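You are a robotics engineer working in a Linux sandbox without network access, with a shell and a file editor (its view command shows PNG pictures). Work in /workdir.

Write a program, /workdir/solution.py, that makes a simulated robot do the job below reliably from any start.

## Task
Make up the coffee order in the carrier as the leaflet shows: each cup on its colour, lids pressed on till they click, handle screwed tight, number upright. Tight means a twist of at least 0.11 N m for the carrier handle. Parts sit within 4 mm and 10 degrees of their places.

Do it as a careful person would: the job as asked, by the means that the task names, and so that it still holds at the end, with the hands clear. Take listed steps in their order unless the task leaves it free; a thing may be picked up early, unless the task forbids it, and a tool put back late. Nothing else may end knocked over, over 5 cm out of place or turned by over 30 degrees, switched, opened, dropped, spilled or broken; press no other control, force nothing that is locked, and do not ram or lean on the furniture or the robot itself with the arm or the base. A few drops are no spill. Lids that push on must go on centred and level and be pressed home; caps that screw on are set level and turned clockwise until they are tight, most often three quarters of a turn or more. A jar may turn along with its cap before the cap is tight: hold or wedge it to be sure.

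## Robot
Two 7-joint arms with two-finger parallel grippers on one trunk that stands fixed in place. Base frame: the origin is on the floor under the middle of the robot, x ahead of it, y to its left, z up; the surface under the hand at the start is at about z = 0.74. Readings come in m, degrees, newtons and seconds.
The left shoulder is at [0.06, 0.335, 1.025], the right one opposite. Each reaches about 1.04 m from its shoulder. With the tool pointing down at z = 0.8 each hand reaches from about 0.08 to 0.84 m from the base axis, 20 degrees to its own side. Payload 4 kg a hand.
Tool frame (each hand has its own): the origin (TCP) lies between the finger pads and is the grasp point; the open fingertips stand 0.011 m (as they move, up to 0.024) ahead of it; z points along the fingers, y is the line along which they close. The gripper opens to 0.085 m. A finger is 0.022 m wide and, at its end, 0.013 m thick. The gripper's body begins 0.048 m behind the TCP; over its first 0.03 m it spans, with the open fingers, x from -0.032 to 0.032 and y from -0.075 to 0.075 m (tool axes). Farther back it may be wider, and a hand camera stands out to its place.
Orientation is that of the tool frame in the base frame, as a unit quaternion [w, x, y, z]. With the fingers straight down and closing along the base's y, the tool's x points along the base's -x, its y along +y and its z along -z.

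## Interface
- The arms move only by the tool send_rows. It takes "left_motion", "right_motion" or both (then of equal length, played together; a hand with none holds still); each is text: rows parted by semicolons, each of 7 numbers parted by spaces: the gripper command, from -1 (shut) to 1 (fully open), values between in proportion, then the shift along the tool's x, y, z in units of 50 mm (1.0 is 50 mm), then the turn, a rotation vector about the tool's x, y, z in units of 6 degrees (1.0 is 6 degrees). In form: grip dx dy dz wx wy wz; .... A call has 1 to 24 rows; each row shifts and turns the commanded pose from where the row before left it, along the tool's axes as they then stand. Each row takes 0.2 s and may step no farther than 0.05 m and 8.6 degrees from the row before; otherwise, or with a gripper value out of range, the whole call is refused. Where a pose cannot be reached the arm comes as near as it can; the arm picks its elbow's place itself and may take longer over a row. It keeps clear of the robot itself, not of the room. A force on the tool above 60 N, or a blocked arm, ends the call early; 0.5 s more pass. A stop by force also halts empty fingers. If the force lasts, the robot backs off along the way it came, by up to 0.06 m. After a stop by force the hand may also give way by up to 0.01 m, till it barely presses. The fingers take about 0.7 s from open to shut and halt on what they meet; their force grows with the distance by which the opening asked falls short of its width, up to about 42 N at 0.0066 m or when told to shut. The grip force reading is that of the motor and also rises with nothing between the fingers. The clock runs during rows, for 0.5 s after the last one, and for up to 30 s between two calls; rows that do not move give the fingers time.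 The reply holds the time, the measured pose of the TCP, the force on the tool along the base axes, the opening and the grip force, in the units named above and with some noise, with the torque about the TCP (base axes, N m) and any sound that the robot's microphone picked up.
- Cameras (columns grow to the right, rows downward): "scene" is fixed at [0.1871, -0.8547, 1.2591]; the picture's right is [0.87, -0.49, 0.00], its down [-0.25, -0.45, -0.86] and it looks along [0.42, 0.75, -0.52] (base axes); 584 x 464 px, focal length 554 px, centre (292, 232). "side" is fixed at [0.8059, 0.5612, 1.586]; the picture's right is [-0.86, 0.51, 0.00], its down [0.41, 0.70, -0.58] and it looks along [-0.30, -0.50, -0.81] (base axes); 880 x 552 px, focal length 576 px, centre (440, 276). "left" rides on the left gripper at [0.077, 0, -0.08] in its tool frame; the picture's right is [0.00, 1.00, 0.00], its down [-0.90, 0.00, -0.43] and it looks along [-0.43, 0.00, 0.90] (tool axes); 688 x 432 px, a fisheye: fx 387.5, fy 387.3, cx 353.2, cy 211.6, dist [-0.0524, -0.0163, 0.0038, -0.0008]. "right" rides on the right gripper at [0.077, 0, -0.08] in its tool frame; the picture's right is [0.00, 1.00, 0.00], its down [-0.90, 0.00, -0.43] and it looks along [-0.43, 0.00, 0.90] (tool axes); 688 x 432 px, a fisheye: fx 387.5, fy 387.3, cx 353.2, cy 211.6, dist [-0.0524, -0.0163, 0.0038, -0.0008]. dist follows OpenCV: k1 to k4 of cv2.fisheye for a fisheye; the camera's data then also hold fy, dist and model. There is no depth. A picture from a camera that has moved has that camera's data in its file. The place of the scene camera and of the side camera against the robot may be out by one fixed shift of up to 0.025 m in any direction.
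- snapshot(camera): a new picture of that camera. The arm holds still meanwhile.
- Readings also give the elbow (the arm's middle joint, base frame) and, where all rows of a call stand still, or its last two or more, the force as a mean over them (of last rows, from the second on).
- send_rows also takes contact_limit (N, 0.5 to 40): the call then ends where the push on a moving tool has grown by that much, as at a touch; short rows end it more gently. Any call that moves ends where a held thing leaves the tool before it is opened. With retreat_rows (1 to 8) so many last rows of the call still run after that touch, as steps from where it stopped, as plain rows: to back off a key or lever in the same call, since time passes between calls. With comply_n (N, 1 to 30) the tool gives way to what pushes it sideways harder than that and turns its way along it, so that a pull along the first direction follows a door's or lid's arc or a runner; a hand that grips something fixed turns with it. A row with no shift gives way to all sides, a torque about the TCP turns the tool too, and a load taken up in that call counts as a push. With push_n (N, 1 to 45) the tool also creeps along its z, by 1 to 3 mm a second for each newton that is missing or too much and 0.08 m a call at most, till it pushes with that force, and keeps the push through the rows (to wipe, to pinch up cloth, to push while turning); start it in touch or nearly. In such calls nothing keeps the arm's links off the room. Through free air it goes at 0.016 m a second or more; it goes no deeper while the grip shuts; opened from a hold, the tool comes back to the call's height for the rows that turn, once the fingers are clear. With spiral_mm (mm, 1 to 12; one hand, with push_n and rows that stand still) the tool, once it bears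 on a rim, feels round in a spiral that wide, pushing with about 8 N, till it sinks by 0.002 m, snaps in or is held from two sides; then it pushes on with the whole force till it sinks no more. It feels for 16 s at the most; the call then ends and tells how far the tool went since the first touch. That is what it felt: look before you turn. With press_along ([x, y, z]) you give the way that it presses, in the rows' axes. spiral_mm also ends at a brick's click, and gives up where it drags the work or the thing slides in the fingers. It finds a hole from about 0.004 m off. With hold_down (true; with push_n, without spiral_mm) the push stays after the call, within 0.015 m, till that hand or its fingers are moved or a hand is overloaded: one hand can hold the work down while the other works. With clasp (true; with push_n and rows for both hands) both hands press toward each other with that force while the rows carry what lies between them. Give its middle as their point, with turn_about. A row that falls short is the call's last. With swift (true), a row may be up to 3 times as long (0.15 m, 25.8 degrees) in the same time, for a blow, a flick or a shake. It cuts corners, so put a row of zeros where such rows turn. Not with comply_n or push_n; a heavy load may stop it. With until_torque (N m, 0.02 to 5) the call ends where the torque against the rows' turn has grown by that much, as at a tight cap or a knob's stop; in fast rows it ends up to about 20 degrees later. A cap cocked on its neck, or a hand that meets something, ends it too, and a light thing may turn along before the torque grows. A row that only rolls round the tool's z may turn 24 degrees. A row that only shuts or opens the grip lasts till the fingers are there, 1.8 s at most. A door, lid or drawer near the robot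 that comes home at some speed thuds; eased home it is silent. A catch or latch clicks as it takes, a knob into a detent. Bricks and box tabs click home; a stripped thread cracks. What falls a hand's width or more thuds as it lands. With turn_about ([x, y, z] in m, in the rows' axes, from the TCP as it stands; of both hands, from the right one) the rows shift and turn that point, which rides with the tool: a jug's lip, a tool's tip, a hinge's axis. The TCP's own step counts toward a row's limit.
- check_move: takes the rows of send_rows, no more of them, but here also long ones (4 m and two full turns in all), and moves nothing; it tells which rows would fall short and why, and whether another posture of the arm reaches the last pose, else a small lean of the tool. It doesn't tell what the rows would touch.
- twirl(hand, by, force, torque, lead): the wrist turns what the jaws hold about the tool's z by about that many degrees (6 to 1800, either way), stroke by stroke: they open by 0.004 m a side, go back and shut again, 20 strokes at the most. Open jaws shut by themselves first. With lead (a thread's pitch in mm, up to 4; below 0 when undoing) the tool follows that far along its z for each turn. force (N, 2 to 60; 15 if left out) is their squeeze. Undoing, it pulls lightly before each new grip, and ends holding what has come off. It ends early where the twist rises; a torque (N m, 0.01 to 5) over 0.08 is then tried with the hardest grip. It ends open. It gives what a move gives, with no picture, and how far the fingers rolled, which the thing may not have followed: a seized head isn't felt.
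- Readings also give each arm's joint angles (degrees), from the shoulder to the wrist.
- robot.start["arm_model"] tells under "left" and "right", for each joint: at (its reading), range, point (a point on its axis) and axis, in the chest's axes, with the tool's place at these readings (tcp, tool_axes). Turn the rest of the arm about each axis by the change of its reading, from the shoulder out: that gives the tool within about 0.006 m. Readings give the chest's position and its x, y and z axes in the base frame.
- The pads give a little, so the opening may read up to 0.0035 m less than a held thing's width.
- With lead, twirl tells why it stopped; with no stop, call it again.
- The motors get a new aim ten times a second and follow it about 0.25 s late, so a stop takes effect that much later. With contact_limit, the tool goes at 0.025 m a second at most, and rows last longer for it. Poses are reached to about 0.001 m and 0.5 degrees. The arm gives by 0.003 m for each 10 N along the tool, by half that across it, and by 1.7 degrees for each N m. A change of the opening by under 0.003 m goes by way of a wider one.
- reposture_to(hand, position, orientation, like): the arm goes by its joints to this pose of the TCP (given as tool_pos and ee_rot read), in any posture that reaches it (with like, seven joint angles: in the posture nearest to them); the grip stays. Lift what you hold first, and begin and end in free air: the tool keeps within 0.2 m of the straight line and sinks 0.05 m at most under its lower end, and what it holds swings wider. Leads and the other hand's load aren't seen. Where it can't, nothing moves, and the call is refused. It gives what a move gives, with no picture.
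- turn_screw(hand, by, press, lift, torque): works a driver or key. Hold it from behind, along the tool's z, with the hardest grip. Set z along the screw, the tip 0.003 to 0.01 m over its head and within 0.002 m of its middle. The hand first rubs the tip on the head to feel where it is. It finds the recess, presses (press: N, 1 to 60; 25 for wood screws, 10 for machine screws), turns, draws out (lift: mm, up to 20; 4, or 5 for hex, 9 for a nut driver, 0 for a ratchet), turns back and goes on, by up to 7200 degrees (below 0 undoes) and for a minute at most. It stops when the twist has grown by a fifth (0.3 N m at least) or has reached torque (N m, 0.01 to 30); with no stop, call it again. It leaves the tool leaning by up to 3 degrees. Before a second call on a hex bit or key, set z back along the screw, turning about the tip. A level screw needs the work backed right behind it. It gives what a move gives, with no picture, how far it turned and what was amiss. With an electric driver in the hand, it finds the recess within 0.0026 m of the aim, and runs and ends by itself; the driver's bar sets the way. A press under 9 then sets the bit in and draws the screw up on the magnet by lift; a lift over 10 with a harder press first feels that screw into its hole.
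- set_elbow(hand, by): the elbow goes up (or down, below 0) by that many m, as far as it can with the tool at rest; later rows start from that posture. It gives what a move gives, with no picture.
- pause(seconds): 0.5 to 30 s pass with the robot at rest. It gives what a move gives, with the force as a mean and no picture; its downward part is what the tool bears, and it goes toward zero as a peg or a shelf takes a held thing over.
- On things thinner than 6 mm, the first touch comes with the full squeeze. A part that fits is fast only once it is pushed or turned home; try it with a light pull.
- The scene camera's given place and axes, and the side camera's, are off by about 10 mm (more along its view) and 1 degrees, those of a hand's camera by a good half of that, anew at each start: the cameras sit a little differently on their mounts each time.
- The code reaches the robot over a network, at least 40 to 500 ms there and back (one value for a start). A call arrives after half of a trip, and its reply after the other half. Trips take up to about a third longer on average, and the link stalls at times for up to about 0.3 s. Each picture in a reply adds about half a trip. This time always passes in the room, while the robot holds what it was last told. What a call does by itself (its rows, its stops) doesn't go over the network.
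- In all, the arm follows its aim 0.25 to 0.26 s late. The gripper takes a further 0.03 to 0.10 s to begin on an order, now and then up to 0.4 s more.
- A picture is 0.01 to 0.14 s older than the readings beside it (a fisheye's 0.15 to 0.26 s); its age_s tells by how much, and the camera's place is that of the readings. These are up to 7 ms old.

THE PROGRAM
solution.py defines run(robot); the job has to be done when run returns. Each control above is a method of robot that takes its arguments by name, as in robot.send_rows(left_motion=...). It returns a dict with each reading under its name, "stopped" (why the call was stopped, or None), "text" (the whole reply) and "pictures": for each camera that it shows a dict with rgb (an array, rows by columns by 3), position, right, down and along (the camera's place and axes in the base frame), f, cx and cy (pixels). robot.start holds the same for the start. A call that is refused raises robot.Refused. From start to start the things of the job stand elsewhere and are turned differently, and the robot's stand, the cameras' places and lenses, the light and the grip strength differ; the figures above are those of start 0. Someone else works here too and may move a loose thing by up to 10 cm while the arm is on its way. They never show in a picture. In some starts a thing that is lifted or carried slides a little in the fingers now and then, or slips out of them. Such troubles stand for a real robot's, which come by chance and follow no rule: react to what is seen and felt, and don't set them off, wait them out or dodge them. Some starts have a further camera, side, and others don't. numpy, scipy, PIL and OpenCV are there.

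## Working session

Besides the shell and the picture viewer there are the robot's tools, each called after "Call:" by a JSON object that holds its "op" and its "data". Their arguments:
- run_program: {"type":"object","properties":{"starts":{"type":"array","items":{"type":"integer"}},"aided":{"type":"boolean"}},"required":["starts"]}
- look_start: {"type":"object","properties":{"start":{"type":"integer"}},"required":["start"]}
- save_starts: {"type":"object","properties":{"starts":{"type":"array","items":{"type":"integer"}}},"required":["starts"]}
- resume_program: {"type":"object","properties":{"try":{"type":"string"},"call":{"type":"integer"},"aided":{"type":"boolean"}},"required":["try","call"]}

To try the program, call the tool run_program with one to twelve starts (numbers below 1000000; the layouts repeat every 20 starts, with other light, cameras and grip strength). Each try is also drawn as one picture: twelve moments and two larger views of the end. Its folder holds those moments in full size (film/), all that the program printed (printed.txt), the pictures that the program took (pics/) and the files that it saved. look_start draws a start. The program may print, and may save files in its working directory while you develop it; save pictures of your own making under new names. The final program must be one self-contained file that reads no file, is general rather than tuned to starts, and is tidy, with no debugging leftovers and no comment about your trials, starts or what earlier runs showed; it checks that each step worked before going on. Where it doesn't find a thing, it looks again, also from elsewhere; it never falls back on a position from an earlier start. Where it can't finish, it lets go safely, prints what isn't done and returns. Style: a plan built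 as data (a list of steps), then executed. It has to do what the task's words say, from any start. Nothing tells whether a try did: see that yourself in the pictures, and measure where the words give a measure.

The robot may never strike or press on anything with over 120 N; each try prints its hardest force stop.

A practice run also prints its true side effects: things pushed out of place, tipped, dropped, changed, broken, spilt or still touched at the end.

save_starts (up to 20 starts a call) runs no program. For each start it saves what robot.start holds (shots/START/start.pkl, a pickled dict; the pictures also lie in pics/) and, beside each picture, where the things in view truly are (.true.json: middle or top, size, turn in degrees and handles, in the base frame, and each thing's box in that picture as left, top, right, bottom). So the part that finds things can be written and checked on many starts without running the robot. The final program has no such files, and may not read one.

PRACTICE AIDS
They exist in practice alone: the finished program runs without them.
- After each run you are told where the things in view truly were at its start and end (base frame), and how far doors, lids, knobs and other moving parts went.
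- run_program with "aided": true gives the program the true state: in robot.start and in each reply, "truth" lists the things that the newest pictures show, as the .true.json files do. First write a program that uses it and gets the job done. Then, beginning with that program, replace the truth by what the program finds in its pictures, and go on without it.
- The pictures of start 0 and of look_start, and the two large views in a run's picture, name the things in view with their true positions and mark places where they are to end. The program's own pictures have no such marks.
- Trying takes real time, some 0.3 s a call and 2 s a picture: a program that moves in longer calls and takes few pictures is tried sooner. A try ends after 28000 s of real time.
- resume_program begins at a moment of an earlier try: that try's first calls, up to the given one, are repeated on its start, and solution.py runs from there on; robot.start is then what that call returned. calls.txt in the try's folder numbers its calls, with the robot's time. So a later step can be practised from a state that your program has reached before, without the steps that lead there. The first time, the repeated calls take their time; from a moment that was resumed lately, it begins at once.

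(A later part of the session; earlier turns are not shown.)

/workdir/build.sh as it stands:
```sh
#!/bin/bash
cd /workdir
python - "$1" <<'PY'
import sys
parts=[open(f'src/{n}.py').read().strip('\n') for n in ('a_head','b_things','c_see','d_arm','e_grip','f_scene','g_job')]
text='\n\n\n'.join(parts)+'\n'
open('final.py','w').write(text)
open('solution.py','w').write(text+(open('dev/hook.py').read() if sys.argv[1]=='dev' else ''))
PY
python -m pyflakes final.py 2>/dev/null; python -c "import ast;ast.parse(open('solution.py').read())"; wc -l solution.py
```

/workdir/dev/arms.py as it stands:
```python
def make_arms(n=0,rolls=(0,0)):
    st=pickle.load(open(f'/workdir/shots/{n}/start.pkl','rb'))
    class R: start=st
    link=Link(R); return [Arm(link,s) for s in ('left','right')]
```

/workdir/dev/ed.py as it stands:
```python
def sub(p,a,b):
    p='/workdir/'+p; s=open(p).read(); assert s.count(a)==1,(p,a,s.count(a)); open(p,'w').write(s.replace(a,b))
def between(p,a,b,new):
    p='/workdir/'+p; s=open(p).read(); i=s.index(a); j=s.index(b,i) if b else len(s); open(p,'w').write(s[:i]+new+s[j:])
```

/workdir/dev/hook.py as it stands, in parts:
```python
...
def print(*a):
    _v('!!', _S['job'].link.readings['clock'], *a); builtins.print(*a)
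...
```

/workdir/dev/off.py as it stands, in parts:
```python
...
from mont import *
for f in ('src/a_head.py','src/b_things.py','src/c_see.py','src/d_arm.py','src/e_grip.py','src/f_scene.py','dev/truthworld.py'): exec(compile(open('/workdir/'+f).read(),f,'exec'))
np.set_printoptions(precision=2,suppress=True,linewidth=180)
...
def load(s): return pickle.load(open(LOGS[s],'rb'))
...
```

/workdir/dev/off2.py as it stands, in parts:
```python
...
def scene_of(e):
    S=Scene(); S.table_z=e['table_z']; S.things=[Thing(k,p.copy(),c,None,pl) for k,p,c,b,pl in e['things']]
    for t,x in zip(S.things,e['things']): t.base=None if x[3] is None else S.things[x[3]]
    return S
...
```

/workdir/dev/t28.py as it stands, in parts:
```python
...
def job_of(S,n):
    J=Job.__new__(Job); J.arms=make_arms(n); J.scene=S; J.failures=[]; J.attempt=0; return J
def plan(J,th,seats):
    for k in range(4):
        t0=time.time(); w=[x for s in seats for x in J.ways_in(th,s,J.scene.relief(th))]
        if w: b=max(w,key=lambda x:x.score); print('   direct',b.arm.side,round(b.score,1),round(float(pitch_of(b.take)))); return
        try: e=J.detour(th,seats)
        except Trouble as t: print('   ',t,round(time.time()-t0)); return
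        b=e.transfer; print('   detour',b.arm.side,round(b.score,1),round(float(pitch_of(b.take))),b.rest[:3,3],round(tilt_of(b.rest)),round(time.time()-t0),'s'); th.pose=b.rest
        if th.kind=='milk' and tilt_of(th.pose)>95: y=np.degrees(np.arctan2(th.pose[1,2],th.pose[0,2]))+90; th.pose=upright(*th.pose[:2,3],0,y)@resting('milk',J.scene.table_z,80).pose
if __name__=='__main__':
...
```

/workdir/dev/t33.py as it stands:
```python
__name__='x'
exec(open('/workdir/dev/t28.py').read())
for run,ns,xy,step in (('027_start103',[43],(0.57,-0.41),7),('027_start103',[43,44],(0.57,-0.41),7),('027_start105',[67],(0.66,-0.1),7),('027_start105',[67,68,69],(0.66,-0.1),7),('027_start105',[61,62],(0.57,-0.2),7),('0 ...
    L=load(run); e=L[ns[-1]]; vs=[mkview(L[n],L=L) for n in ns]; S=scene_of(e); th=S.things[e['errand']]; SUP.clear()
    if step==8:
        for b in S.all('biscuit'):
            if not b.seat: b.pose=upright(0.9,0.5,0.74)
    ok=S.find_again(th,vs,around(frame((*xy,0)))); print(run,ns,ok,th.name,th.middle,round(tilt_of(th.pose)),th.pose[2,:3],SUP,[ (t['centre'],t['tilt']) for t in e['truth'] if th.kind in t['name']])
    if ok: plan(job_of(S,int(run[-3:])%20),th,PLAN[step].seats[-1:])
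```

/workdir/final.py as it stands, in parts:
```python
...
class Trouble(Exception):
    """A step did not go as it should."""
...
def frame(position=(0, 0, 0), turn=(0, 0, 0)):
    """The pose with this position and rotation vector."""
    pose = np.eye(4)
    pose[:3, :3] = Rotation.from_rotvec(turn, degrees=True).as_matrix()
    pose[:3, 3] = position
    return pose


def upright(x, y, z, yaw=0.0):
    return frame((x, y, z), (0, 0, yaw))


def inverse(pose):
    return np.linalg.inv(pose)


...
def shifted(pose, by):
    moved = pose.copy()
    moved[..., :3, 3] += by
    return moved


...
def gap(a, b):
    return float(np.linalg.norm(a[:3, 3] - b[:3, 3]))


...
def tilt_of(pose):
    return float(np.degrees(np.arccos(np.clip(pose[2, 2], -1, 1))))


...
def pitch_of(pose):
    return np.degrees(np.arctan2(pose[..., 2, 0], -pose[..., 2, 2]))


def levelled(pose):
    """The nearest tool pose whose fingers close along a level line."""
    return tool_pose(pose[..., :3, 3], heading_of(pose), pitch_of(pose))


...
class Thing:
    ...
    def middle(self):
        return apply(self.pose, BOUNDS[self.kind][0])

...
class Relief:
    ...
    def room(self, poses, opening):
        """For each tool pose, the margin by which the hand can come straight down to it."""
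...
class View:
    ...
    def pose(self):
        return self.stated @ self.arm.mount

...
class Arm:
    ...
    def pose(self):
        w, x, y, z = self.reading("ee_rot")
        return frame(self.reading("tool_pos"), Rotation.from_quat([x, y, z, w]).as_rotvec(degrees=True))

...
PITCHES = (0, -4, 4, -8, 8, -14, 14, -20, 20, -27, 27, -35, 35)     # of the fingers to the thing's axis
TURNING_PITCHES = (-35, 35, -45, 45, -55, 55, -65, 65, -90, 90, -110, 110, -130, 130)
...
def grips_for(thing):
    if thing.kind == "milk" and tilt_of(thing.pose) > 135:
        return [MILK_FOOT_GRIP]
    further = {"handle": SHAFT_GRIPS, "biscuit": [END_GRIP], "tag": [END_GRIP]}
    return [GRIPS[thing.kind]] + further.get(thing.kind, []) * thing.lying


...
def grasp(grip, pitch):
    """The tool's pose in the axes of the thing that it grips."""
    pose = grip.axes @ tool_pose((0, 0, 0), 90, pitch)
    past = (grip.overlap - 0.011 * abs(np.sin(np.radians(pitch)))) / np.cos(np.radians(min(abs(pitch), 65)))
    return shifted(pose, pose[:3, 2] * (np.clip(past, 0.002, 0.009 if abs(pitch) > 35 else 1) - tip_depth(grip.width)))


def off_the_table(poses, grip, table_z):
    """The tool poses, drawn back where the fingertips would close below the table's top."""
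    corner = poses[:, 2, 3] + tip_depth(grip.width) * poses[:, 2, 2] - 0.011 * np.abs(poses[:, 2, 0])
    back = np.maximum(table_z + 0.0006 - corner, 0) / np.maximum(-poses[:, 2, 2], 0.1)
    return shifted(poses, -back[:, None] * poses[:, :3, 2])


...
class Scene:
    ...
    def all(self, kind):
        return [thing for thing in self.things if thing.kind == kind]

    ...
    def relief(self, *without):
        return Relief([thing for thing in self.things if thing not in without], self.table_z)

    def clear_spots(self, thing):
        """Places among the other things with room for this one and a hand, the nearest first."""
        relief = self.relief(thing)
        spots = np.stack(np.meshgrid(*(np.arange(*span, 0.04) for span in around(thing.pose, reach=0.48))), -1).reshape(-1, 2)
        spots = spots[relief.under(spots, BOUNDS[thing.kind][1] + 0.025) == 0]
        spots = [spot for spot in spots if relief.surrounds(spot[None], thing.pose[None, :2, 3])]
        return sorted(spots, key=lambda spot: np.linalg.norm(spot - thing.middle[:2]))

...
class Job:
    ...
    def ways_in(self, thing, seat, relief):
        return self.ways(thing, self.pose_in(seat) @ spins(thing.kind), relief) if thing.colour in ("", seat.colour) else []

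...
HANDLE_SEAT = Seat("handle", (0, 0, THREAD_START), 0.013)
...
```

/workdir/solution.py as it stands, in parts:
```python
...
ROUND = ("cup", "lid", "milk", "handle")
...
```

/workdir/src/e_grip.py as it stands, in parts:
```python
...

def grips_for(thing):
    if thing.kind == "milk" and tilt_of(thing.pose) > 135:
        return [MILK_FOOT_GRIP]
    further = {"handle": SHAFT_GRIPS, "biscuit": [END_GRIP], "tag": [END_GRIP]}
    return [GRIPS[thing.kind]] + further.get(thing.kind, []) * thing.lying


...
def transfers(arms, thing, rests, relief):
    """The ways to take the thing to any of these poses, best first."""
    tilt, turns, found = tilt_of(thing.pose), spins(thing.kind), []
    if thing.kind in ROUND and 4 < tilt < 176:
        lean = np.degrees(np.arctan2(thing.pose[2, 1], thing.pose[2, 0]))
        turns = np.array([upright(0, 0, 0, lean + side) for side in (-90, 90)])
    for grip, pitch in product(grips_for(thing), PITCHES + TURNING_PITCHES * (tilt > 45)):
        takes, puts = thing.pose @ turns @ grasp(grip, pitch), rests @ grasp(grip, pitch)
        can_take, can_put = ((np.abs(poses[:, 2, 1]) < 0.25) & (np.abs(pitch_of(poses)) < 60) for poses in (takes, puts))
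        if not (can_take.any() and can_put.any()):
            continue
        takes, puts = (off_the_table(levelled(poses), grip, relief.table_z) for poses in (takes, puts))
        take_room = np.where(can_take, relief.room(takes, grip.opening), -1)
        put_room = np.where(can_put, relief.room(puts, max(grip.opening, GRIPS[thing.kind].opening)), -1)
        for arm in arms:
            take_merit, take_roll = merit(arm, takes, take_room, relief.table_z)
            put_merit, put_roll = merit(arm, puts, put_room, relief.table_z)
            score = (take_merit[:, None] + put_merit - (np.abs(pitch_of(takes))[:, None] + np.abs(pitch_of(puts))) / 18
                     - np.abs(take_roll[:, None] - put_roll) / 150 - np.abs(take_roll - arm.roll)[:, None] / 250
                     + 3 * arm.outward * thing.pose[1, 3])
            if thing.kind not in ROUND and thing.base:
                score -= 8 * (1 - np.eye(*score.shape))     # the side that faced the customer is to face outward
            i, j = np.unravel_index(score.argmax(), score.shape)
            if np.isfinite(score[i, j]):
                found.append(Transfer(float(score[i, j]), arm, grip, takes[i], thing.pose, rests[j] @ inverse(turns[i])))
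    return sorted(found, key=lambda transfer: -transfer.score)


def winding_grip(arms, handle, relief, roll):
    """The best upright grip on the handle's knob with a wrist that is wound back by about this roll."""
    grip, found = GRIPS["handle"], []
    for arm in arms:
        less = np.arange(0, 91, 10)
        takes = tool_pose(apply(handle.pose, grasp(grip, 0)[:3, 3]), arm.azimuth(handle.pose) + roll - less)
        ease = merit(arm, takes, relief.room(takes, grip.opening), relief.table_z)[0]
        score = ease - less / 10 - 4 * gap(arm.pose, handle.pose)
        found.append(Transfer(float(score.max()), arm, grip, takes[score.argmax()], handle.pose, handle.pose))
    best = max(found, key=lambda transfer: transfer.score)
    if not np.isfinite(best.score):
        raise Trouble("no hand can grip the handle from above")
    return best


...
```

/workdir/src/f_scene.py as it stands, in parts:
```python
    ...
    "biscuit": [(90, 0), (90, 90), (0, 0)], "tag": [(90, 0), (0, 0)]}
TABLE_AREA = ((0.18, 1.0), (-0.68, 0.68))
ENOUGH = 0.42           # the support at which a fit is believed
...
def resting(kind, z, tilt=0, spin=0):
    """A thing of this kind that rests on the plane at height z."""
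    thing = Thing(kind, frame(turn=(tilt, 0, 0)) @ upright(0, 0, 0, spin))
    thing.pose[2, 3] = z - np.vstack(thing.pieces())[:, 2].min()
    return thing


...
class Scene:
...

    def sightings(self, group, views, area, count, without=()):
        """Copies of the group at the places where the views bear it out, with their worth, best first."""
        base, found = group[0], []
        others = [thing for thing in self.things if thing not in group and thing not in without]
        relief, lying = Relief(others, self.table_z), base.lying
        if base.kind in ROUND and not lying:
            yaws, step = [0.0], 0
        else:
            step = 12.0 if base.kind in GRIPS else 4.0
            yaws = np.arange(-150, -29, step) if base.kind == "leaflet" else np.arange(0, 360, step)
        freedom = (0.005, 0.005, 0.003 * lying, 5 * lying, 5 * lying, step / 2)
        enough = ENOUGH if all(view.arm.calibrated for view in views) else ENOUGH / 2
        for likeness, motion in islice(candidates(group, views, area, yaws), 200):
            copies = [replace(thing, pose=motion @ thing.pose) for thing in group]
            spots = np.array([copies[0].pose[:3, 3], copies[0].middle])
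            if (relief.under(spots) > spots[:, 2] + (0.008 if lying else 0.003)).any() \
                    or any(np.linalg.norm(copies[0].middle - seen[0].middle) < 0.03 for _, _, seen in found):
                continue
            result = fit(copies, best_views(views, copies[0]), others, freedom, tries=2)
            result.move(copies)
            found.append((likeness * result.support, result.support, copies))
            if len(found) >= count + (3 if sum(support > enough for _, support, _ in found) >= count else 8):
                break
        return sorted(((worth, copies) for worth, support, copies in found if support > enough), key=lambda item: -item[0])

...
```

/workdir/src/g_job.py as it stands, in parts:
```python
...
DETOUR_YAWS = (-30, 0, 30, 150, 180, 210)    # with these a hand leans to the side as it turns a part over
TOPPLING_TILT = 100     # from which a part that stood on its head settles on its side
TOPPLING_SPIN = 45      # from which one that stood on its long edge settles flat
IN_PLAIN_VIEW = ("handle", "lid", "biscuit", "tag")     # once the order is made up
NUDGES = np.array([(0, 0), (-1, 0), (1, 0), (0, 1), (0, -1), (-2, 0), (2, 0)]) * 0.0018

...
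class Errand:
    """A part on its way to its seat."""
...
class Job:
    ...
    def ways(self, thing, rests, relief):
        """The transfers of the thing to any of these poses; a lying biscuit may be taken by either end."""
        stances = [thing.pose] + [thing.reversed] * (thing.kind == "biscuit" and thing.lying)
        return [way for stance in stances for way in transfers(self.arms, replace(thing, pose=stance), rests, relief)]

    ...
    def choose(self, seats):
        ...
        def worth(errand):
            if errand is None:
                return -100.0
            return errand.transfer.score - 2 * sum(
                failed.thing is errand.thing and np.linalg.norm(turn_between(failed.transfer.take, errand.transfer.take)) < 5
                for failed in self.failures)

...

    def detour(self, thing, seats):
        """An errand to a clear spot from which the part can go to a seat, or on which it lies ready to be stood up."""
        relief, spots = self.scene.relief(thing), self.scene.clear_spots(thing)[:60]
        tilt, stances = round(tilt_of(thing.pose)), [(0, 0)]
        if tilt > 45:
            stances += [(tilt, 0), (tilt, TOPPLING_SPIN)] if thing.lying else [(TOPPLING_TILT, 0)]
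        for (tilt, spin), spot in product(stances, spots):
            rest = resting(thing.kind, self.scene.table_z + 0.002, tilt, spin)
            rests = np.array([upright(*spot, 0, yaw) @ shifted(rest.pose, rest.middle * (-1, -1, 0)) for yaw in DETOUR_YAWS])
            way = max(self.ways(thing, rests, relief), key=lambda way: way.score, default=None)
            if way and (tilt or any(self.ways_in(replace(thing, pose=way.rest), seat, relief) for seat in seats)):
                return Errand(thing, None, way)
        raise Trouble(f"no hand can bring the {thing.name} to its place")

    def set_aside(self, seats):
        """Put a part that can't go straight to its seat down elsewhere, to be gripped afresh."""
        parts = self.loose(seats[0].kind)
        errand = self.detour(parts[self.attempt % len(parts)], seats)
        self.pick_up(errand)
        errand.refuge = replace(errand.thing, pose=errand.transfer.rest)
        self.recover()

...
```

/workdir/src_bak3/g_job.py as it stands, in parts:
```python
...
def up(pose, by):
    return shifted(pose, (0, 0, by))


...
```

```bash
cd /workdir && cat > dev/t41.py <<'EOF'
__name__='x'
exec(open('/workdir/dev/t28.py').read())
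L=load('031_start142'); S=scene_of(L[16]); th=S.all('handle')[0]; J=job_of(S,2)
print([(t.name,t.middle) for t in S.things])
p0=th.pose.copy(); rng=np.random.default_rng(0)
for i in range(8):
    ax=frame(th.middle); th.pose=ax@frame(rng.normal(size=3)*(0.002,0.002,0.001),rng.normal(size=3)*(2,2,2))@inverse(ax)@p0
    t0=time.time(); ws=J.ways_in(th,HANDLE_SEAT,S.relief(th)); print(i,len(ws),round(time.time()-t0,2))
    if not ws:
        print(np.array(S.clear_spots(th)[:60]).round(2).tolist())
        for g in grips_for(th):
            lean=np.degrees(np.arctan2(th.pose[2,1],th.pose[2,0])); turns=np.array([upright(0,0,0,lean+s) for s in (-90,90)])
            r=[]
            for p in sorted(set(PITCHES+TURNING_PITCHES)):
                tk=off_the_table(levelled(th.pose@turns@grasp(g,p)),g,S.table_z); rm=S.relief(th).room(tk,g.opening)
                r+=[(p,round(float(a)),round(b*1000)) for a,b in zip(pitch_of(tk),rm) if b>0 and abs(a)<60]
            print(g,r)
        plan(J,th,[HANDLE_SEAT])
    th.pose=p0
EOF
python dev/t41.py
```

```text
[('carrier', array([0.576, 0.034, 0.754])), ('leaflet', array([ 0.855, -0.04 ,  0.872])), ('caddy', array([ 0.652, -0.347,  0.756])), ('tag', array([ 0.657, -0.305,  0.783])), ('biscuit', array([ 0.648, -0.377,  0.783])), ('biscuit', array([ 0.641, -0.442,  0.783])), ('lid', array([ 0.461, -0.16 ,  0.747])), ('lid', array([ 0.401, -0.433,  0.747])), ('lid', array([ 0.513, -0.504,  0.747])), ('lid', array([ 0.52 , -0.381,  0.747])), ('milk', array([0.664, 0.225, 0.752])), ('milk', array([0.406, 0.397, 0.752])), ('handle', array([ 0.603, -0.359,  0.769])), ('green cup', array([0.583, 0.333, 0.77 ])), ('red cup', array([0.384, 0.04 , 0.77 ])), ('yellow cup', array([0.437, 0.306, 0.77 ])), ('blue cup', array([0.394, 0.136, 0.77 ]))]
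0 0 3.27
[[0.79, -0.38], [0.79, -0.34], [0.39, -0.3], [0.35, -0.1]]
Grip(width=0.038, opening=0.058, squeeze=0.008, pinch=0.107, overlap=0.014, turn=(0, 0, 0)) []
Grip(width=0.013, opening=0.048, squeeze=0.008, pinch=0.07, overlap=0.016, turn=(0, 0, 0)) [(-110, -40, 2), (110, 40, 2), (130, 60, 4)]
Grip(width=0.013, opening=0.034, squeeze=0.008, pinch=0.05, overlap=0.016, turn=(0, 0, 0)) [(-110, -40, 12), (-90, -20, 12), (90, 20, 12), (110, 40, 12), (130, 60, 18)]
Grip(width=0.013, opening=0.034, squeeze=0.008, pinch=0.038, overlap=0.016, turn=(0, 0, 0)) [(-110, -40, 18), (-90, -20, 26), (-65, 5, 4), (65, -5, 4), (90, 20, 26), (110, 40, 18), (130, 60, 12)]
   detour right 2.8 -20 [ 0.765 -0.423  0.752] 70 14 s
   detour right 3.9 -20 [ 0.778 -0.43   0.752] 70 18 s
   detour right 3.9 -20 [ 0.751 -0.437  0.752] 70 18 s
   detour right 4.9 -20 [ 0.764 -0.444  0.752] 70 13 s
1 2 3.19
2 6 2.68
3 4 2.75
4 0 3.11
[[0.79, -0.34], [0.39, -0.3], [0.35, -0.1]]
Grip(width=0.038, opening=0.058, squeeze=0.008, pinch=0.107, overlap=0.014, turn=(0, 0, 0)) []
Grip(width=0.013, opening=0.048, squeeze=0.008, pinch=0.07, overlap=0.016, turn=(0, 0, 0)) [(130, 59, 2)]
Grip(width=0.013, opening=0.034, squeeze=0.008, pinch=0.05, overlap=0.016, turn=(0, 0, 0)) [(-110, -39, 8), (-90, -19, 12), (90, 19, 12), (110, 39, 8), (130, 59, 4)]
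Grip(width=0.013, opening=0.034, squeeze=0.008, pinch=0.038, overlap=0.016, turn=(0, 0, 0)) [(-110, -39, 12), (-90, -19, 18), (-65, 6, 4), (65, -6, 4), (90, 19, 18), (110, 39, 12), (130, 59, 12)]
   detour right 2.1 -19 [ 0.767 -0.383  0.752] 71 11 s
   detour right 4.4 -19 [ 0.779 -0.391  0.752] 71 18 s
   detour right 2.6 -39 [ 0.792 -0.398  0.752] 71 18 s
   detour right 2.6 -39 [ 0.805 -0.405  0.752] 71 18 s
5 4 4.06
6 4 3.33
7 2 4.61
```

```bash
cd /workdir && rm -rf src_bak8 && cp -r src src_bak8 && python - <<'EOF'
import sys; sys.path.insert(0,'dev')
from ed import *
between('src/g_job.py','    def detour(self','    def set_aside(','''    def way_on(self, thing, seats, relief):
        return easiest(way for seat in seats for way in self.ways_in(thing, seat, relief))

    def way_up(self, thing, spots, seats, relief):
        """A transfer that stands the part on the first of the spots from which it can go on to a seat, or None."""
        for spot in spots:
            way = easiest(self.ways(thing, np.array([self.scene.laid(thing, spot, yaw) for yaw in DETOUR_YAWS]), relief))
            if way and self.way_on(replace(thing, pose=way.rest), seats, relief):
                return way
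        return None

    def ways_down(self, thing, spots, seats, relief):
        """Transfers that lay a fallen part on the spots; their scores count what a hand can then do with it."""
        tilt = round(tilt_of(thing.pose))
        stances = [(tilt, 0), (tilt, TOPPLING_SPIN)] if thing.lying else [(TOPPLING_TILT, 0)]
        for spot, yaw in product(spots, DETOUR_YAWS):
            way = easiest(self.ways(thing, np.array([self.scene.laid(thing, spot, yaw, *stance) for stance in stances]), relief))
            if way:
                settled = replace(thing, pose=self.scene.laid(thing, spot, yaw, LYING_TILT[thing.kind]))
                onward = self.way_on(settled, seats, relief) or self.way_up(settled, [spot], seats, relief)
                yield way._replace(score=way.score + (onward.score if onward else HOPELESS) - 5 * gap(way.rest, thing.pose))

    def detour(self, thing, seats):
        """An errand to a clear spot from which the part can go to a seat, or on which it lies ready to be stood up."""
        relief, spots = self.scene.relief(thing), self.scene.clear_spots(thing)[:60]
        way = self.way_up(thing, spots, seats, relief)
        if way is None and tilt_of(thing.pose) > 45:
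            way = easiest(self.ways_down(thing, spots[::1 + len(spots) // 8], seats, relief))
        if way is None:
            raise Trouble(f"no hand can bring the {thing.name} to its place")
        return Errand(thing, None, way)

''')
sub('src/g_job.py','return -100.0','return HOPELESS')
sub('src/g_job.py','''NUDGES = np.array(''','''HOPELESS = -100.0       # the score of what no hand can do
NUDGES = np.array(''')
sub('src/e_grip.py','''def grips_for(thing):''','''def easiest(ways):
    return max(ways, key=lambda way: way.score, default=None)


def grips_for(thing):''')
sub('src/e_grip.py','''    best = max(found, key=lambda transfer: transfer.score)
''','''    best = easiest(found)
''')
sub('src/e_grip.py','''    """The ways to take the thing to any of these poses, best first."""''','''    """The ways to take the thing to any of these poses."""''')
sub('src/e_grip.py','''    return sorted(found, key=lambda transfer: -transfer.score)''','''    return found''')
sub('src/f_scene.py','''    def sightings(self''','''    def laid(self, thing, spot, yaw, tilt=0, spin=0):
        """The thing's pose as it is put down with its middle over the spot."""
        rest = resting(thing.kind, self.table_z + 0.002, tilt, spin)
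        return upright(*spot, 0, yaw) @ shifted(rest.pose, rest.middle * (-1, -1, 0))

    def sightings(self''')
sub('src/f_scene.py','''TABLE_AREA = (''','''LYING_TILT = {"handle": 85, "milk": 80, "biscuit": 90, "tag": 90}
TABLE_AREA = (''')
EOF
grep -n "8 \* (1 - np.eye" -B2 -A3 src/e_grip.py; ./build.sh dev
python - <<'EOF'
import sys; sys.path.insert(0,'/workdir/dev')
from ed import *
sub('dev/t28.py',"""        if th.kind=='milk' and tilt_of(th.pose)>95: y=np.degrees(np.arctan2(th.pose[1,2],th.pose[0,2]))+90; th.pose=upright(*th.pose[:2,3],0,y)@resting('milk',J.scene.table_z,80).pose""",
"""        th.base=None
        if th.lying: y=np.degrees(np.arctan2(th.pose[1,2],th.pose[0,2]))+90; th.pose=shifted(J.scene.laid(th,th.middle[:2],y,LYING_TILT[th.kind]),(0,0,-0.002))""")
EOF
sed -i '/print(np.array(S.clear/,/print(g,r)/d' dev/t41.py; (python dev/t41.py > v/t41.txt 2>&1 &) ; timeout 550 python dev/t28.py; cat v/t41.txt
```

```text
101-                     + 3 * arm.outward * thing.pose[1, 3])
102-            if thing.kind not in ROUND and thing.base:
103:                score -= 8 * (1 - np.eye(*score.shape))     # the side that faced the customer is to face outward
104-            i, j = np.unravel_index(score.argmax(), score.shape)
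105-            if np.isfinite(score[i, j]):
106-                found.append(Transfer(float(score[i, j]), arm, grip, takes[i], thing.pose, rests[j] @ inverse(turns[i])))
1825 solution.py
   detour left 5.2 -8 [0.648 0.147 0.743] 0 14 s
   direct right -4.2 14
42 True [0.43  0.084 0.753] 180.0 [0.41, 0.36, 0.19, 0.03, 0.14, 0.71, 0.0, 0.0, 0.13]
   empty well True 1.0
   detour right -0.4 50 [0.396 0.073 0.764] 100 20 s
   detour right -0.5 -25 [0.396 0.073 0.742] 0 3 s
   direct left 1.1 -4
024_start110 31 True biscuit [ 0.57  -0.38   0.744] 88
   detour right -1.2 0 [ 0.537 -0.359  0.746] 88 45 s
   direct left -1.6 35
024_start110 42 True tag [ 0.557 -0.279  0.74 ] 90
   direct right -7.7 55
024_start114 22 True biscuit [ 0.54  -0.332  0.745] 89
   direct left -7.2 46
024_start114 33 True biscuit [ 0.504 -0.191  0.746] 89
   detour right -4.1 34 [ 0.523 -0.249  0.742] 0 2 s
   direct right 5.7 0
024_start114 64 True tag [ 0.625 -0.162  0.74 ] 91
    no hand can bring the tag to its place 4
```

```bash
cd /workdir && sleep 240; cat v/t41.txt; timeout 330 python dev/t33.py
```

```text
[('carrier', array([0.576, 0.034, 0.754])), ('leaflet', array([ 0.855, -0.04 ,  0.872])), ('caddy', array([ 0.652, -0.347,  0.756])), ('tag', array([ 0.657, -0.305,  0.783])), ('biscuit', array([ 0.648, -0.377,  0.783])), ('biscuit', array([ 0.641, -0.442,  0.783])), ('lid', array([ 0.461, -0.16 ,  0.747])), ('lid', array([ 0.401, -0.433,  0.747])), ('lid', array([ 0.513, -0.504,  0.747])), ('lid', array([ 0.52 , -0.381,  0.747])), ('milk', array([0.664, 0.225, 0.752])), ('milk', array([0.406, 0.397, 0.752])), ('handle', array([ 0.603, -0.359,  0.769])), ('green cup', array([0.583, 0.333, 0.77 ])), ('red cup', array([0.384, 0.04 , 0.77 ])), ('yellow cup', array([0.437, 0.306, 0.77 ])), ('blue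 cup', array([0.394, 0.136, 0.77 ]))]
0 0 2.48
   detour right 3.0 -20 [ 0.392 -0.35   0.752] 70 52 s
   direct right 1.9 58
1 2 2.95
2 6 2.52
3 4 2.24
4 0 2.03
   detour right 2.3 -19 [ 0.394 -0.351  0.752] 71 53 s
   direct right 1.9 58
5 4 2.84
6 4 3.06
7 2 2.59
027_start103 [43] True biscuit [ 0.569 -0.389  0.754] 90 [1.    0.02  0.002] [0.39, 0.65, 0.14, 0.09, 0.18] [([0.672, -0.414, 0.784], 0), ([0.568, -0.39, 0.754], 90)]
   detour right -0.6 -5 [0.491 0.051 0.754] 90 41 s
   direct left -0.4 45
027_start103 [43, 44] True biscuit [ 0.57  -0.389  0.754] 91 [ 0.999  0.04  -0.01 ] [0.33, 0.8, 0.25] [([0.672, -0.414, 0.784], 0), ([0.568, -0.39, 0.754], 90)]
   detour right -0.5 -6 [0.494 0.051 0.756] 91 37 s
   direct left -0.2 45
027_start105 [67] True biscuit [ 0.703 -0.109  0.754] 89 [ 0.999 -0.044  0.024] [0.14, 0.0, 0.56, 0.12, 0.22, 0.32, 0.25] [([0.464, 0.053, 0.775], 0), ([0.708, -0.107, 0.759], 90)]
    no hand can bring the biscuit to its place 23
027_start105 [67, 68, 69] True biscuit [ 0.728 -0.103  0.753] 91 [ 1.    -0.006 -0.016] [0.26, 0.42, 0.41, 0.35, 0.35, 0.44] [([0.464, 0.053, 0.775], 0), ([0.708, -0.107, 0.759], 90)]
    no hand can bring the biscuit to its place 25
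027_start105 [61, 62] True biscuit [ 0.532 -0.195  0.743] 92 [-0.018  0.999 -0.031] [0.75, 0.19, 0.07, 0.23, 0.48, 0.26, 0.2, 0.0, 0.09, 0.13] [([0.464, 0.053, 0.775], 0), ([0.533, -0.198, 0.745], 90)]
   direct right -10.1 33
027_start103 [165] True tag [ 0.544 -0.275  0.74 ] 92 [ 0.003  0.999 -0.038] [0.85, 0.24, 0.26, 0.02, 0.24, 0.33, 0.21, 0.25, 0.4, 0.17, 0.28, 0.08, 0.34, 0.84, 0.57] [([0.544, -0.275, 0.741], 90)]
   detour right 1.8 35 [ 0.587 -0.318  0.763] 92 31 s
   detour right 0.5 -35 [ 0.547 -0.358  0.742] 0 2 s
   direct right 4.6 0
027_start105 [126, 127] True tag [ 0.563 -0.166  0.74 ] 91 [ 0.014  1.    -0.016] [0.79, 0.19, 0.14, 0.05, 0.81, 0.63] [([0.564, -0.168, 0.741], 90)]
   detour right -2.9 24 [0.768 0.086 0.744] 91 28 s
   direct left -2.5 55
```

```bash
cd /workdir && python - <<'EOF'
import sys; sys.path.insert(0,'dev')
from ed import *
sub('src/g_job.py','''        tilt = round(tilt_of(thing.pose))
        stances = [(tilt, 0), (tilt, TOPPLING_SPIN)] if thing.lying else [(TOPPLING_TILT, 0)]
        for spot, yaw in product(spots, DETOUR_YAWS):
            way = easiest(self.ways(thing, np.array([self.scene.laid(thing, spot, yaw, *stance) for stance in stances]), relief))
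''','''        tilt = tilt_of(thing.pose) if thing.lying else TOPPLING_TILT
        spin = TOPPLING_SPIN if thing.kind not in ROUND and abs(thing.pose[2, 0]) > 0.7 else 0
        for spot, yaw in product(spots, DETOUR_YAWS):
            way = easiest(self.ways(thing, self.scene.laid(thing, spot, yaw, tilt, spin)[None], relief))
''')
EOF
./build.sh dev; echo 'PLAN[4:] = []' >> solution.py; timeout 400 python dev/t33.py | cut -c1-90
```

```text
1825 solution.py
027_start103 [43] True biscuit [ 0.569 -0.389  0.754] 90 [1.    0.02  0.002] [0.39, 0.65, 
   detour right -0.6 -5 [0.491 0.051 0.754] 90 39 s
   direct left -0.4 45
027_start103 [43, 44] True biscuit [ 0.57  -0.389  0.754] 91 [ 0.999  0.04  -0.01 ] [0.33,
   detour right -0.5 -6 [0.494 0.051 0.755] 91 37 s
   direct left -0.2 45
027_start105 [67] True biscuit [ 0.703 -0.109  0.754] 89 [ 0.999 -0.044  0.024] [0.14, 0.0
    no hand can bring the biscuit to its place 26
027_start105 [67, 68, 69] True biscuit [ 0.728 -0.103  0.753] 91 [ 1.    -0.006 -0.016] [0
    no hand can bring the biscuit to its place 29
027_start105 [61, 62] True biscuit [ 0.532 -0.195  0.743] 92 [-0.018  0.999 -0.031] [0.75,
   direct right -10.1 33
027_start103 [165] True tag [ 0.544 -0.275  0.74 ] 92 [ 0.003  0.999 -0.038] [0.85, 0.24, 
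   detour right 1.8 0 [ 0.587 -0.318  0.746] 92 35 s
   detour right 0.5 -35 [ 0.547 -0.358  0.742] 0 2 s
   direct right 4.6 0
027_start105 [126, 127] True tag [ 0.563 -0.166  0.74 ] 91 [ 0.014  1.    -0.016] [0.79, 0
   detour right -2.9 24 [0.768 0.086 0.744] 91 28 s
   direct left -2.5 55
```

Call:
{"op": "run_program", "data": {"starts": [1022,162,182,202,222,242], "aided": true}}

```text
start 1022: the program ran to its end; ended at 485 s after 220 calls; force stops 0; side effects: none; picture: runs/033_start1022/film.png
truly, at the start (base frame, m): cup carrier middle [0.576, 0.034, 0.754], turned -81.0 degrees; red espresso cup middle [0.383, 0.04, 0.771], turned 92.0 degrees; green espresso cup middle [0.585, 0.332, 0.771], turned 12.0 degrees; blue espresso cup middle [0.394, 0.136, 0.771], turned 62.0 degrees; yellow espresso cup middle [0.438, 0.305, 0.771], turned 35.0 degrees; milk portion middle [0.664, 0.223, 0.753], turned -48.0 degrees; wrapped biscuit middle [0.65, -0.381, 0.786], turned -98.0 degrees; milk portion middle [0.408, 0.397, 0.753], turned 76.0 degrees; wrapped biscuit middle [0.639, -0.443, 0.784], turned -97.0 degrees; number tag middle [0.656, -0.305, 0.784], turned -97.0 degrees; espresso lid middle [0.46, -0.162, 0.748], turned -52.0 degrees; espresso lid middle [0.399, -0.435, 0.748], turned 62.0 degrees; espresso lid middle [0.511, -0.506, 0.748], turned 156.0 degrees; espresso lid middle [0.518, -0.383, 0.748], turned 71.0 degrees; carrier handle middle [0.602, -0.361, 0.77], turned 50.0 degrees; wooden caddy middle [0.65, -0.348, 0.755], turned -97.0 degrees
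truly, at the end (base frame, m): cup carrier middle [0.579, 0.034, 0.754], turned -81.0 degrees; red espresso cup middle [0.383, 0.04, 0.771], turned 92.0 degrees; green espresso cup middle [0.585, 0.332, 0.771], turned 12.0 degrees; blue espresso cup middle [0.394, 0.136, 0.771], turned 62.0 degrees; yellow espresso cup middle [0.438, 0.305, 0.771], turned 35.0 degrees; milk portion middle [0.664, 0.223, 0.753], turned -48.0 degrees; wrapped biscuit middle [0.646, -0.378, 0.784], turned -97.0 degrees; milk portion middle [0.408, 0.397, 0.753], turned 76.0 degrees; wrapped biscuit middle [0.639, -0.443, 0.784], turned -97.0 degrees; number tag middle [0.655, -0.305, 0.784], turned -96.0 degrees; espresso lid middle [0.46, -0.162, 0.748], turned -52.0 degrees; espresso lid middle [0.399, -0.435, 0.748], turned 62.0 degrees; espresso lid middle [0.511, -0.506, 0.748], turned 156.0 degrees; espresso lid middle [0.518, -0.383, 0.748], turned 71.0 degrees; carrier handle middle [0.594, 0.036, 0.809], turned 120.0 degrees; hazelnut syrup bottle middle [0.5, 0.8, 0.812], turned -90.0 degrees
set the handle on its thread: a handle had to be set aside first
set the handle on its thread: the handle has been moved
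The order is made up.

start 162: the program ran to its end; ended at 361 s after 166 calls; force stops 0; side effects: none; picture: runs/033_start162/film.png
truly, at the start (base frame, m): cup carrier middle [0.576, 0.034, 0.754], turned -81.0 degrees; red espresso cup middle [0.383, 0.04, 0.771], turned 92.0 degrees; green espresso cup middle [0.584, 0.333, 0.771], turned 12.0 degrees; blue espresso cup middle [0.394, 0.136, 0.771], turned 62.0 degrees; yellow espresso cup middle [0.438, 0.305, 0.771], turned 35.0 degrees; milk portion middle [0.664, 0.223, 0.753], turned -48.0 degrees; wrapped biscuit middle [0.65, -0.381, 0.786], turned -98.0 degrees; milk portion middle [0.407, 0.397, 0.753], turned 76.0 degrees; wrapped biscuit middle [0.639, -0.442, 0.784], turned -97.0 degrees; number tag middle [0.656, -0.305, 0.784], turned -97.0 degrees; espresso lid middle [0.46, -0.162, 0.748], turned -52.0 degrees; espresso lid middle [0.399, -0.435, 0.748], turned 62.0 degrees; espresso lid middle [0.511, -0.506, 0.748], turned 156.0 degrees; espresso lid middle [0.518, -0.383, 0.748], turned 71.0 degrees; carrier handle middle [0.602, -0.361, 0.77], turned 50.0 degrees; wooden caddy middle [0.65, -0.348, 0.755], turned -97.0 degrees
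truly, at the end (base frame, m): cup carrier middle [0.578, 0.032, 0.754], turned -81.0 degrees; red espresso cup middle [0.383, 0.04, 0.771], turned 92.0 degrees; green espresso cup middle [0.584, 0.333, 0.771], turned 12.0 degrees; blue espresso cup middle [0.394, 0.136, 0.771], turned 62.0 degrees; yellow espresso cup middle [0.438, 0.305, 0.771], turned 35.0 degrees; milk portion middle [0.664, 0.223, 0.753], turned -48.0 degrees; wrapped biscuit middle [0.651, -0.378, 0.784], turned -97.0 degrees; milk portion middle [0.407, 0.397, 0.753], turned 76.0 degrees; wrapped biscuit middle [0.639, -0.442, 0.784], turned -97.0 degrees; number tag middle [0.655, -0.305, 0.784], turned -97.0 degrees; espresso lid middle [0.46, -0.162, 0.748], turned -52.0 degrees; espresso lid middle [0.399, -0.435, 0.748], turned 62.0 degrees; espresso lid middle [0.511, -0.506, 0.748], turned 156.0 degrees; espresso lid middle [0.518, -0.383, 0.748], turned 71.0 degrees; carrier handle middle [0.593, 0.034, 0.809], turned 136.0 degrees; hazelnut syrup bottle middle [0.5, 0.8, 0.812], turned -90.0 degrees
The order is made up.

start 182: the program ran to its end; ended at 488 s after 231 calls; force stops 0; side effects: none; picture: runs/033_start182/film.png
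truly, at the start (base frame, m): cup carrier middle [0.576, 0.034, 0.754], turned -81.0 degrees; red espresso cup middle [0.383, 0.04, 0.771], turned 92.0 degrees; green espresso cup middle [0.584, 0.333, 0.771], turned 12.0 degrees; blue espresso cup middle [0.394, 0.136, 0.771], turned 62.0 degrees; yellow espresso cup middle [0.438, 0.305, 0.771], turned 35.0 degrees; milk portion middle [0.664, 0.223, 0.753], turned -48.0 degrees; wrapped biscuit middle [0.65, -0.381, 0.786], turned -98.0 degrees; milk portion middle [0.407, 0.397, 0.753], turned 76.0 degrees; wrapped biscuit middle [0.639, -0.442, 0.784], turned -97.0 degrees; number tag middle [0.656, -0.305, 0.784], turned -97.0 degrees; espresso lid middle [0.46, -0.162, 0.748], turned -52.0 degrees; espresso lid middle [0.399, -0.435, 0.748], turned 62.0 degrees; espresso lid middle [0.511, -0.506, 0.748], turned 156.0 degrees; espresso lid middle [0.518, -0.383, 0.748], turned 71.0 degrees; carrier handle middle [0.602, -0.361, 0.77], turned 50.0 degrees; wooden caddy middle [0.65, -0.348, 0.755], turned -97.0 degrees
truly, at the end (base frame, m): cup carrier middle [0.578, 0.038, 0.754], turned -81.0 degrees; red espresso cup middle [0.383, 0.04, 0.771], turned 92.0 degrees; green espresso cup middle [0.584, 0.333, 0.771], turned 12.0 degrees; blue espresso cup middle [0.394, 0.136, 0.771], turned 62.0 degrees; yellow espresso cup middle [0.438, 0.305, 0.771], turned 35.0 degrees; milk portion middle [0.664, 0.223, 0.753], turned -48.0 degrees; wrapped biscuit middle [0.646, -0.378, 0.784], turned -97.0 degrees; milk portion middle [0.407, 0.397, 0.753], turned 76.0 degrees; wrapped biscuit middle [0.639, -0.442, 0.784], turned -97.0 degrees; number tag middle [0.655, -0.305, 0.784], turned -97.0 degrees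; espresso lid middle [0.46, -0.162, 0.748], turned -52.0 degrees; espresso lid middle [0.399, -0.435, 0.748], turned 62.0 degrees; espresso lid middle [0.511, -0.506, 0.748], turned 156.0 degrees; espresso lid middle [0.518, -0.383, 0.748], turned 71.0 degrees; carrier handle middle [0.593, 0.04, 0.809], turned 120.0 degrees; hazelnut syrup bottle middle [0.5, 0.8, 0.812], turned -90.0 degrees
set the handle on its thread: a handle had to be set aside first
set the handle on its thread: the handle has been moved
The order is made up.

start 202: the program ran to its end; ended at 385 s after 185 calls; force stops 0; side effects: none; picture: runs/033_start202/film.png
truly, at the start (base frame, m): cup carrier middle [0.576, 0.034, 0.754], turned -81.0 degrees; red espresso cup middle [0.383, 0.04, 0.771], turned 92.0 degrees; green espresso cup middle [0.584, 0.333, 0.771], turned 12.0 degrees; blue espresso cup middle [0.394, 0.136, 0.771], turned 62.0 degrees; yellow espresso cup middle [0.438, 0.305, 0.771], turned 35.0 degrees; milk portion middle [0.664, 0.223, 0.753], turned -48.0 degrees; wrapped biscuit middle [0.65, -0.381, 0.786], turned -98.0 degrees; milk portion middle [0.407, 0.397, 0.753], turned 76.0 degrees; wrapped biscuit middle [0.639, -0.442, 0.784], turned -97.0 degrees; number tag middle [0.656, -0.305, 0.784], turned -97.0 degrees; espresso lid middle [0.46, -0.162, 0.748], turned -52.0 degrees; espresso lid middle [0.399, -0.435, 0.748], turned 62.0 degrees; espresso lid middle [0.511, -0.506, 0.748], turned 156.0 degrees; espresso lid middle [0.518, -0.383, 0.748], turned 71.0 degrees; carrier handle middle [0.602, -0.361, 0.77], turned 50.0 degrees; wooden caddy middle [0.65, -0.348, 0.755], turned -97.0 degrees
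truly, at the end (base frame, m): cup carrier middle [0.578, 0.035, 0.754], turned -81.0 degrees; red espresso cup middle [0.383, 0.04, 0.771], turned 92.0 degrees; green espresso cup middle [0.584, 0.333, 0.771], turned 12.0 degrees; blue espresso cup middle [0.394, 0.136, 0.771], turned 62.0 degrees; yellow espresso cup middle [0.438, 0.305, 0.771], turned 35.0 degrees; milk portion middle [0.664, 0.223, 0.753], turned -48.0 degrees; wrapped biscuit middle [0.646, -0.377, 0.784], turned -97.0 degrees; milk portion middle [0.407, 0.397, 0.753], turned 76.0 degrees; wrapped biscuit middle [0.639, -0.442, 0.784], turned -97.0 degrees; number tag middle [0.655, -0.305, 0.784], turned -97.0 degrees; espresso lid middle [0.46, -0.162, 0.748], turned -52.0 degrees; espresso lid middle [0.399, -0.435, 0.748], turned 62.0 degrees; espresso lid middle [0.511, -0.506, 0.748], turned 156.0 degrees; espresso lid middle [0.518, -0.383, 0.748], turned 71.0 degrees; carrier handle middle [0.593, 0.038, 0.809], turned 129.0 degrees; hazelnut syrup bottle middle [0.5, 0.8, 0.812], turned -90.0 degrees
set the handle on its thread: a handle had to be set aside first
The order is made up.

start 222: the program ran to its end; ended at 403 s after 180 calls; force stops 0; side effects: none; picture: runs/033_start222/film.png
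truly, at the start (base frame, m): cup carrier middle [0.576, 0.034, 0.754], turned -81.0 degrees; red espresso cup middle [0.383, 0.04, 0.771], turned 92.0 degrees; green espresso cup middle [0.584, 0.333, 0.771], turned 12.0 degrees; blue espresso cup middle [0.394, 0.136, 0.771], turned 62.0 degrees; yellow espresso cup middle [0.438, 0.305, 0.771], turned 35.0 degrees; milk portion middle [0.664, 0.223, 0.753], turned -48.0 degrees; wrapped biscuit middle [0.65, -0.381, 0.786], turned -98.0 degrees; milk portion middle [0.407, 0.397, 0.753], turned 76.0 degrees; wrapped biscuit middle [0.639, -0.442, 0.784], turned -97.0 degrees; number tag middle [0.656, -0.305, 0.784], turned -97.0 degrees; espresso lid middle [0.46, -0.162, 0.748], turned -52.0 degrees; espresso lid middle [0.399, -0.435, 0.748], turned 62.0 degrees; espresso lid middle [0.511, -0.506, 0.748], turned 156.0 degrees; espresso lid middle [0.518, -0.383, 0.748], turned 71.0 degrees; carrier handle middle [0.602, -0.361, 0.77], turned 50.0 degrees; wooden caddy middle [0.65, -0.348, 0.755], turned -97.0 degrees
truly, at the end (base frame, m): cup carrier middle [0.579, 0.033, 0.754], turned -81.0 degrees; red espresso cup middle [0.383, 0.04, 0.771], turned 92.0 degrees; green espresso cup middle [0.584, 0.333, 0.771], turned 12.0 degrees; blue espresso cup middle [0.394, 0.136, 0.771], turned 62.0 degrees; yellow espresso cup middle [0.438, 0.305, 0.771], turned 35.0 degrees; milk portion middle [0.664, 0.223, 0.753], turned -48.0 degrees; wrapped biscuit middle [0.646, -0.378, 0.784], turned -97.0 degrees; milk portion middle [0.407, 0.397, 0.753], turned 76.0 degrees; wrapped biscuit middle [0.639, -0.442, 0.784], turned -97.0 degrees; number tag middle [0.655, -0.305, 0.784], turned -97.0 degrees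; espresso lid middle [0.46, -0.162, 0.748], turned -52.0 degrees; espresso lid middle [0.399, -0.435, 0.748], turned 62.0 degrees; espresso lid middle [0.511, -0.506, 0.748], turned 156.0 degrees; espresso lid middle [0.518, -0.383, 0.748], turned 71.0 degrees; carrier handle middle [0.594, 0.035, 0.809], turned 126.0 degrees; hazelnut syrup bottle middle [0.5, 0.8, 0.812], turned -90.0 degrees
set the handle on its thread: a handle had to be set aside first
The order is made up.

start 242: the program ran to its end; ended at 411 s after 188 calls; force stops 0; side effects: none; picture: runs/033_start242/film.png
truly, at the start (base frame, m): cup carrier middle [0.576, 0.034, 0.754], turned -81.0 degrees; red espresso cup middle [0.383, 0.04, 0.771], turned 92.0 degrees; green espresso cup middle [0.585, 0.332, 0.771], turned 12.0 degrees; blue espresso cup middle [0.394, 0.136, 0.771], turned 62.0 degrees; yellow espresso cup middle [0.438, 0.305, 0.771], turned 35.0 degrees; milk portion middle [0.664, 0.223, 0.753], turned -48.0 degrees; wrapped biscuit middle [0.65, -0.381, 0.786], turned -98.0 degrees; milk portion middle [0.408, 0.397, 0.753], turned 76.0 degrees; wrapped biscuit middle [0.639, -0.443, 0.784], turned -97.0 degrees; number tag middle [0.656, -0.305, 0.784], turned -97.0 degrees; espresso lid middle [0.46, -0.162, 0.748], turned -52.0 degrees; espresso lid middle [0.399, -0.435, 0.748], turned 62.0 degrees; espresso lid middle [0.511, -0.506, 0.748], turned 156.0 degrees; espresso lid middle [0.518, -0.383, 0.748], turned 71.0 degrees; carrier handle middle [0.602, -0.361, 0.77], turned 50.0 degrees; wooden caddy middle [0.65, -0.348, 0.755], turned -97.0 degrees
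truly, at the end (base frame, m): cup carrier middle [0.579, 0.037, 0.754], turned -81.0 degrees; red espresso cup middle [0.383, 0.04, 0.771], turned 92.0 degrees; green espresso cup middle [0.585, 0.332, 0.771], turned 12.0 degrees; blue espresso cup middle [0.394, 0.136, 0.771], turned 62.0 degrees; yellow espresso cup middle [0.438, 0.305, 0.771], turned 35.0 degrees; milk portion middle [0.664, 0.223, 0.753], turned -48.0 degrees; wrapped biscuit middle [0.646, -0.378, 0.784], turned -97.0 degrees; milk portion middle [0.408, 0.397, 0.753], turned 76.0 degrees; wrapped biscuit middle [0.639, -0.443, 0.784], turned -97.0 degrees; number tag middle [0.655, -0.305, 0.784], turned -97.0 degrees; espresso lid middle [0.46, -0.162, 0.748], turned -52.0 degrees; espresso lid middle [0.399, -0.435, 0.748], turned 62.0 degrees; espresso lid middle [0.511, -0.506, 0.748], turned 156.0 degrees; espresso lid middle [0.518, -0.383, 0.748], turned 71.0 degrees; carrier handle middle [0.594, 0.039, 0.809], turned 135.0 degrees; hazelnut syrup bottle middle [0.5, 0.8, 0.812], turned -90.0 degrees
set the handle on its thread: a handle had to be set aside first
The order is made up.
```

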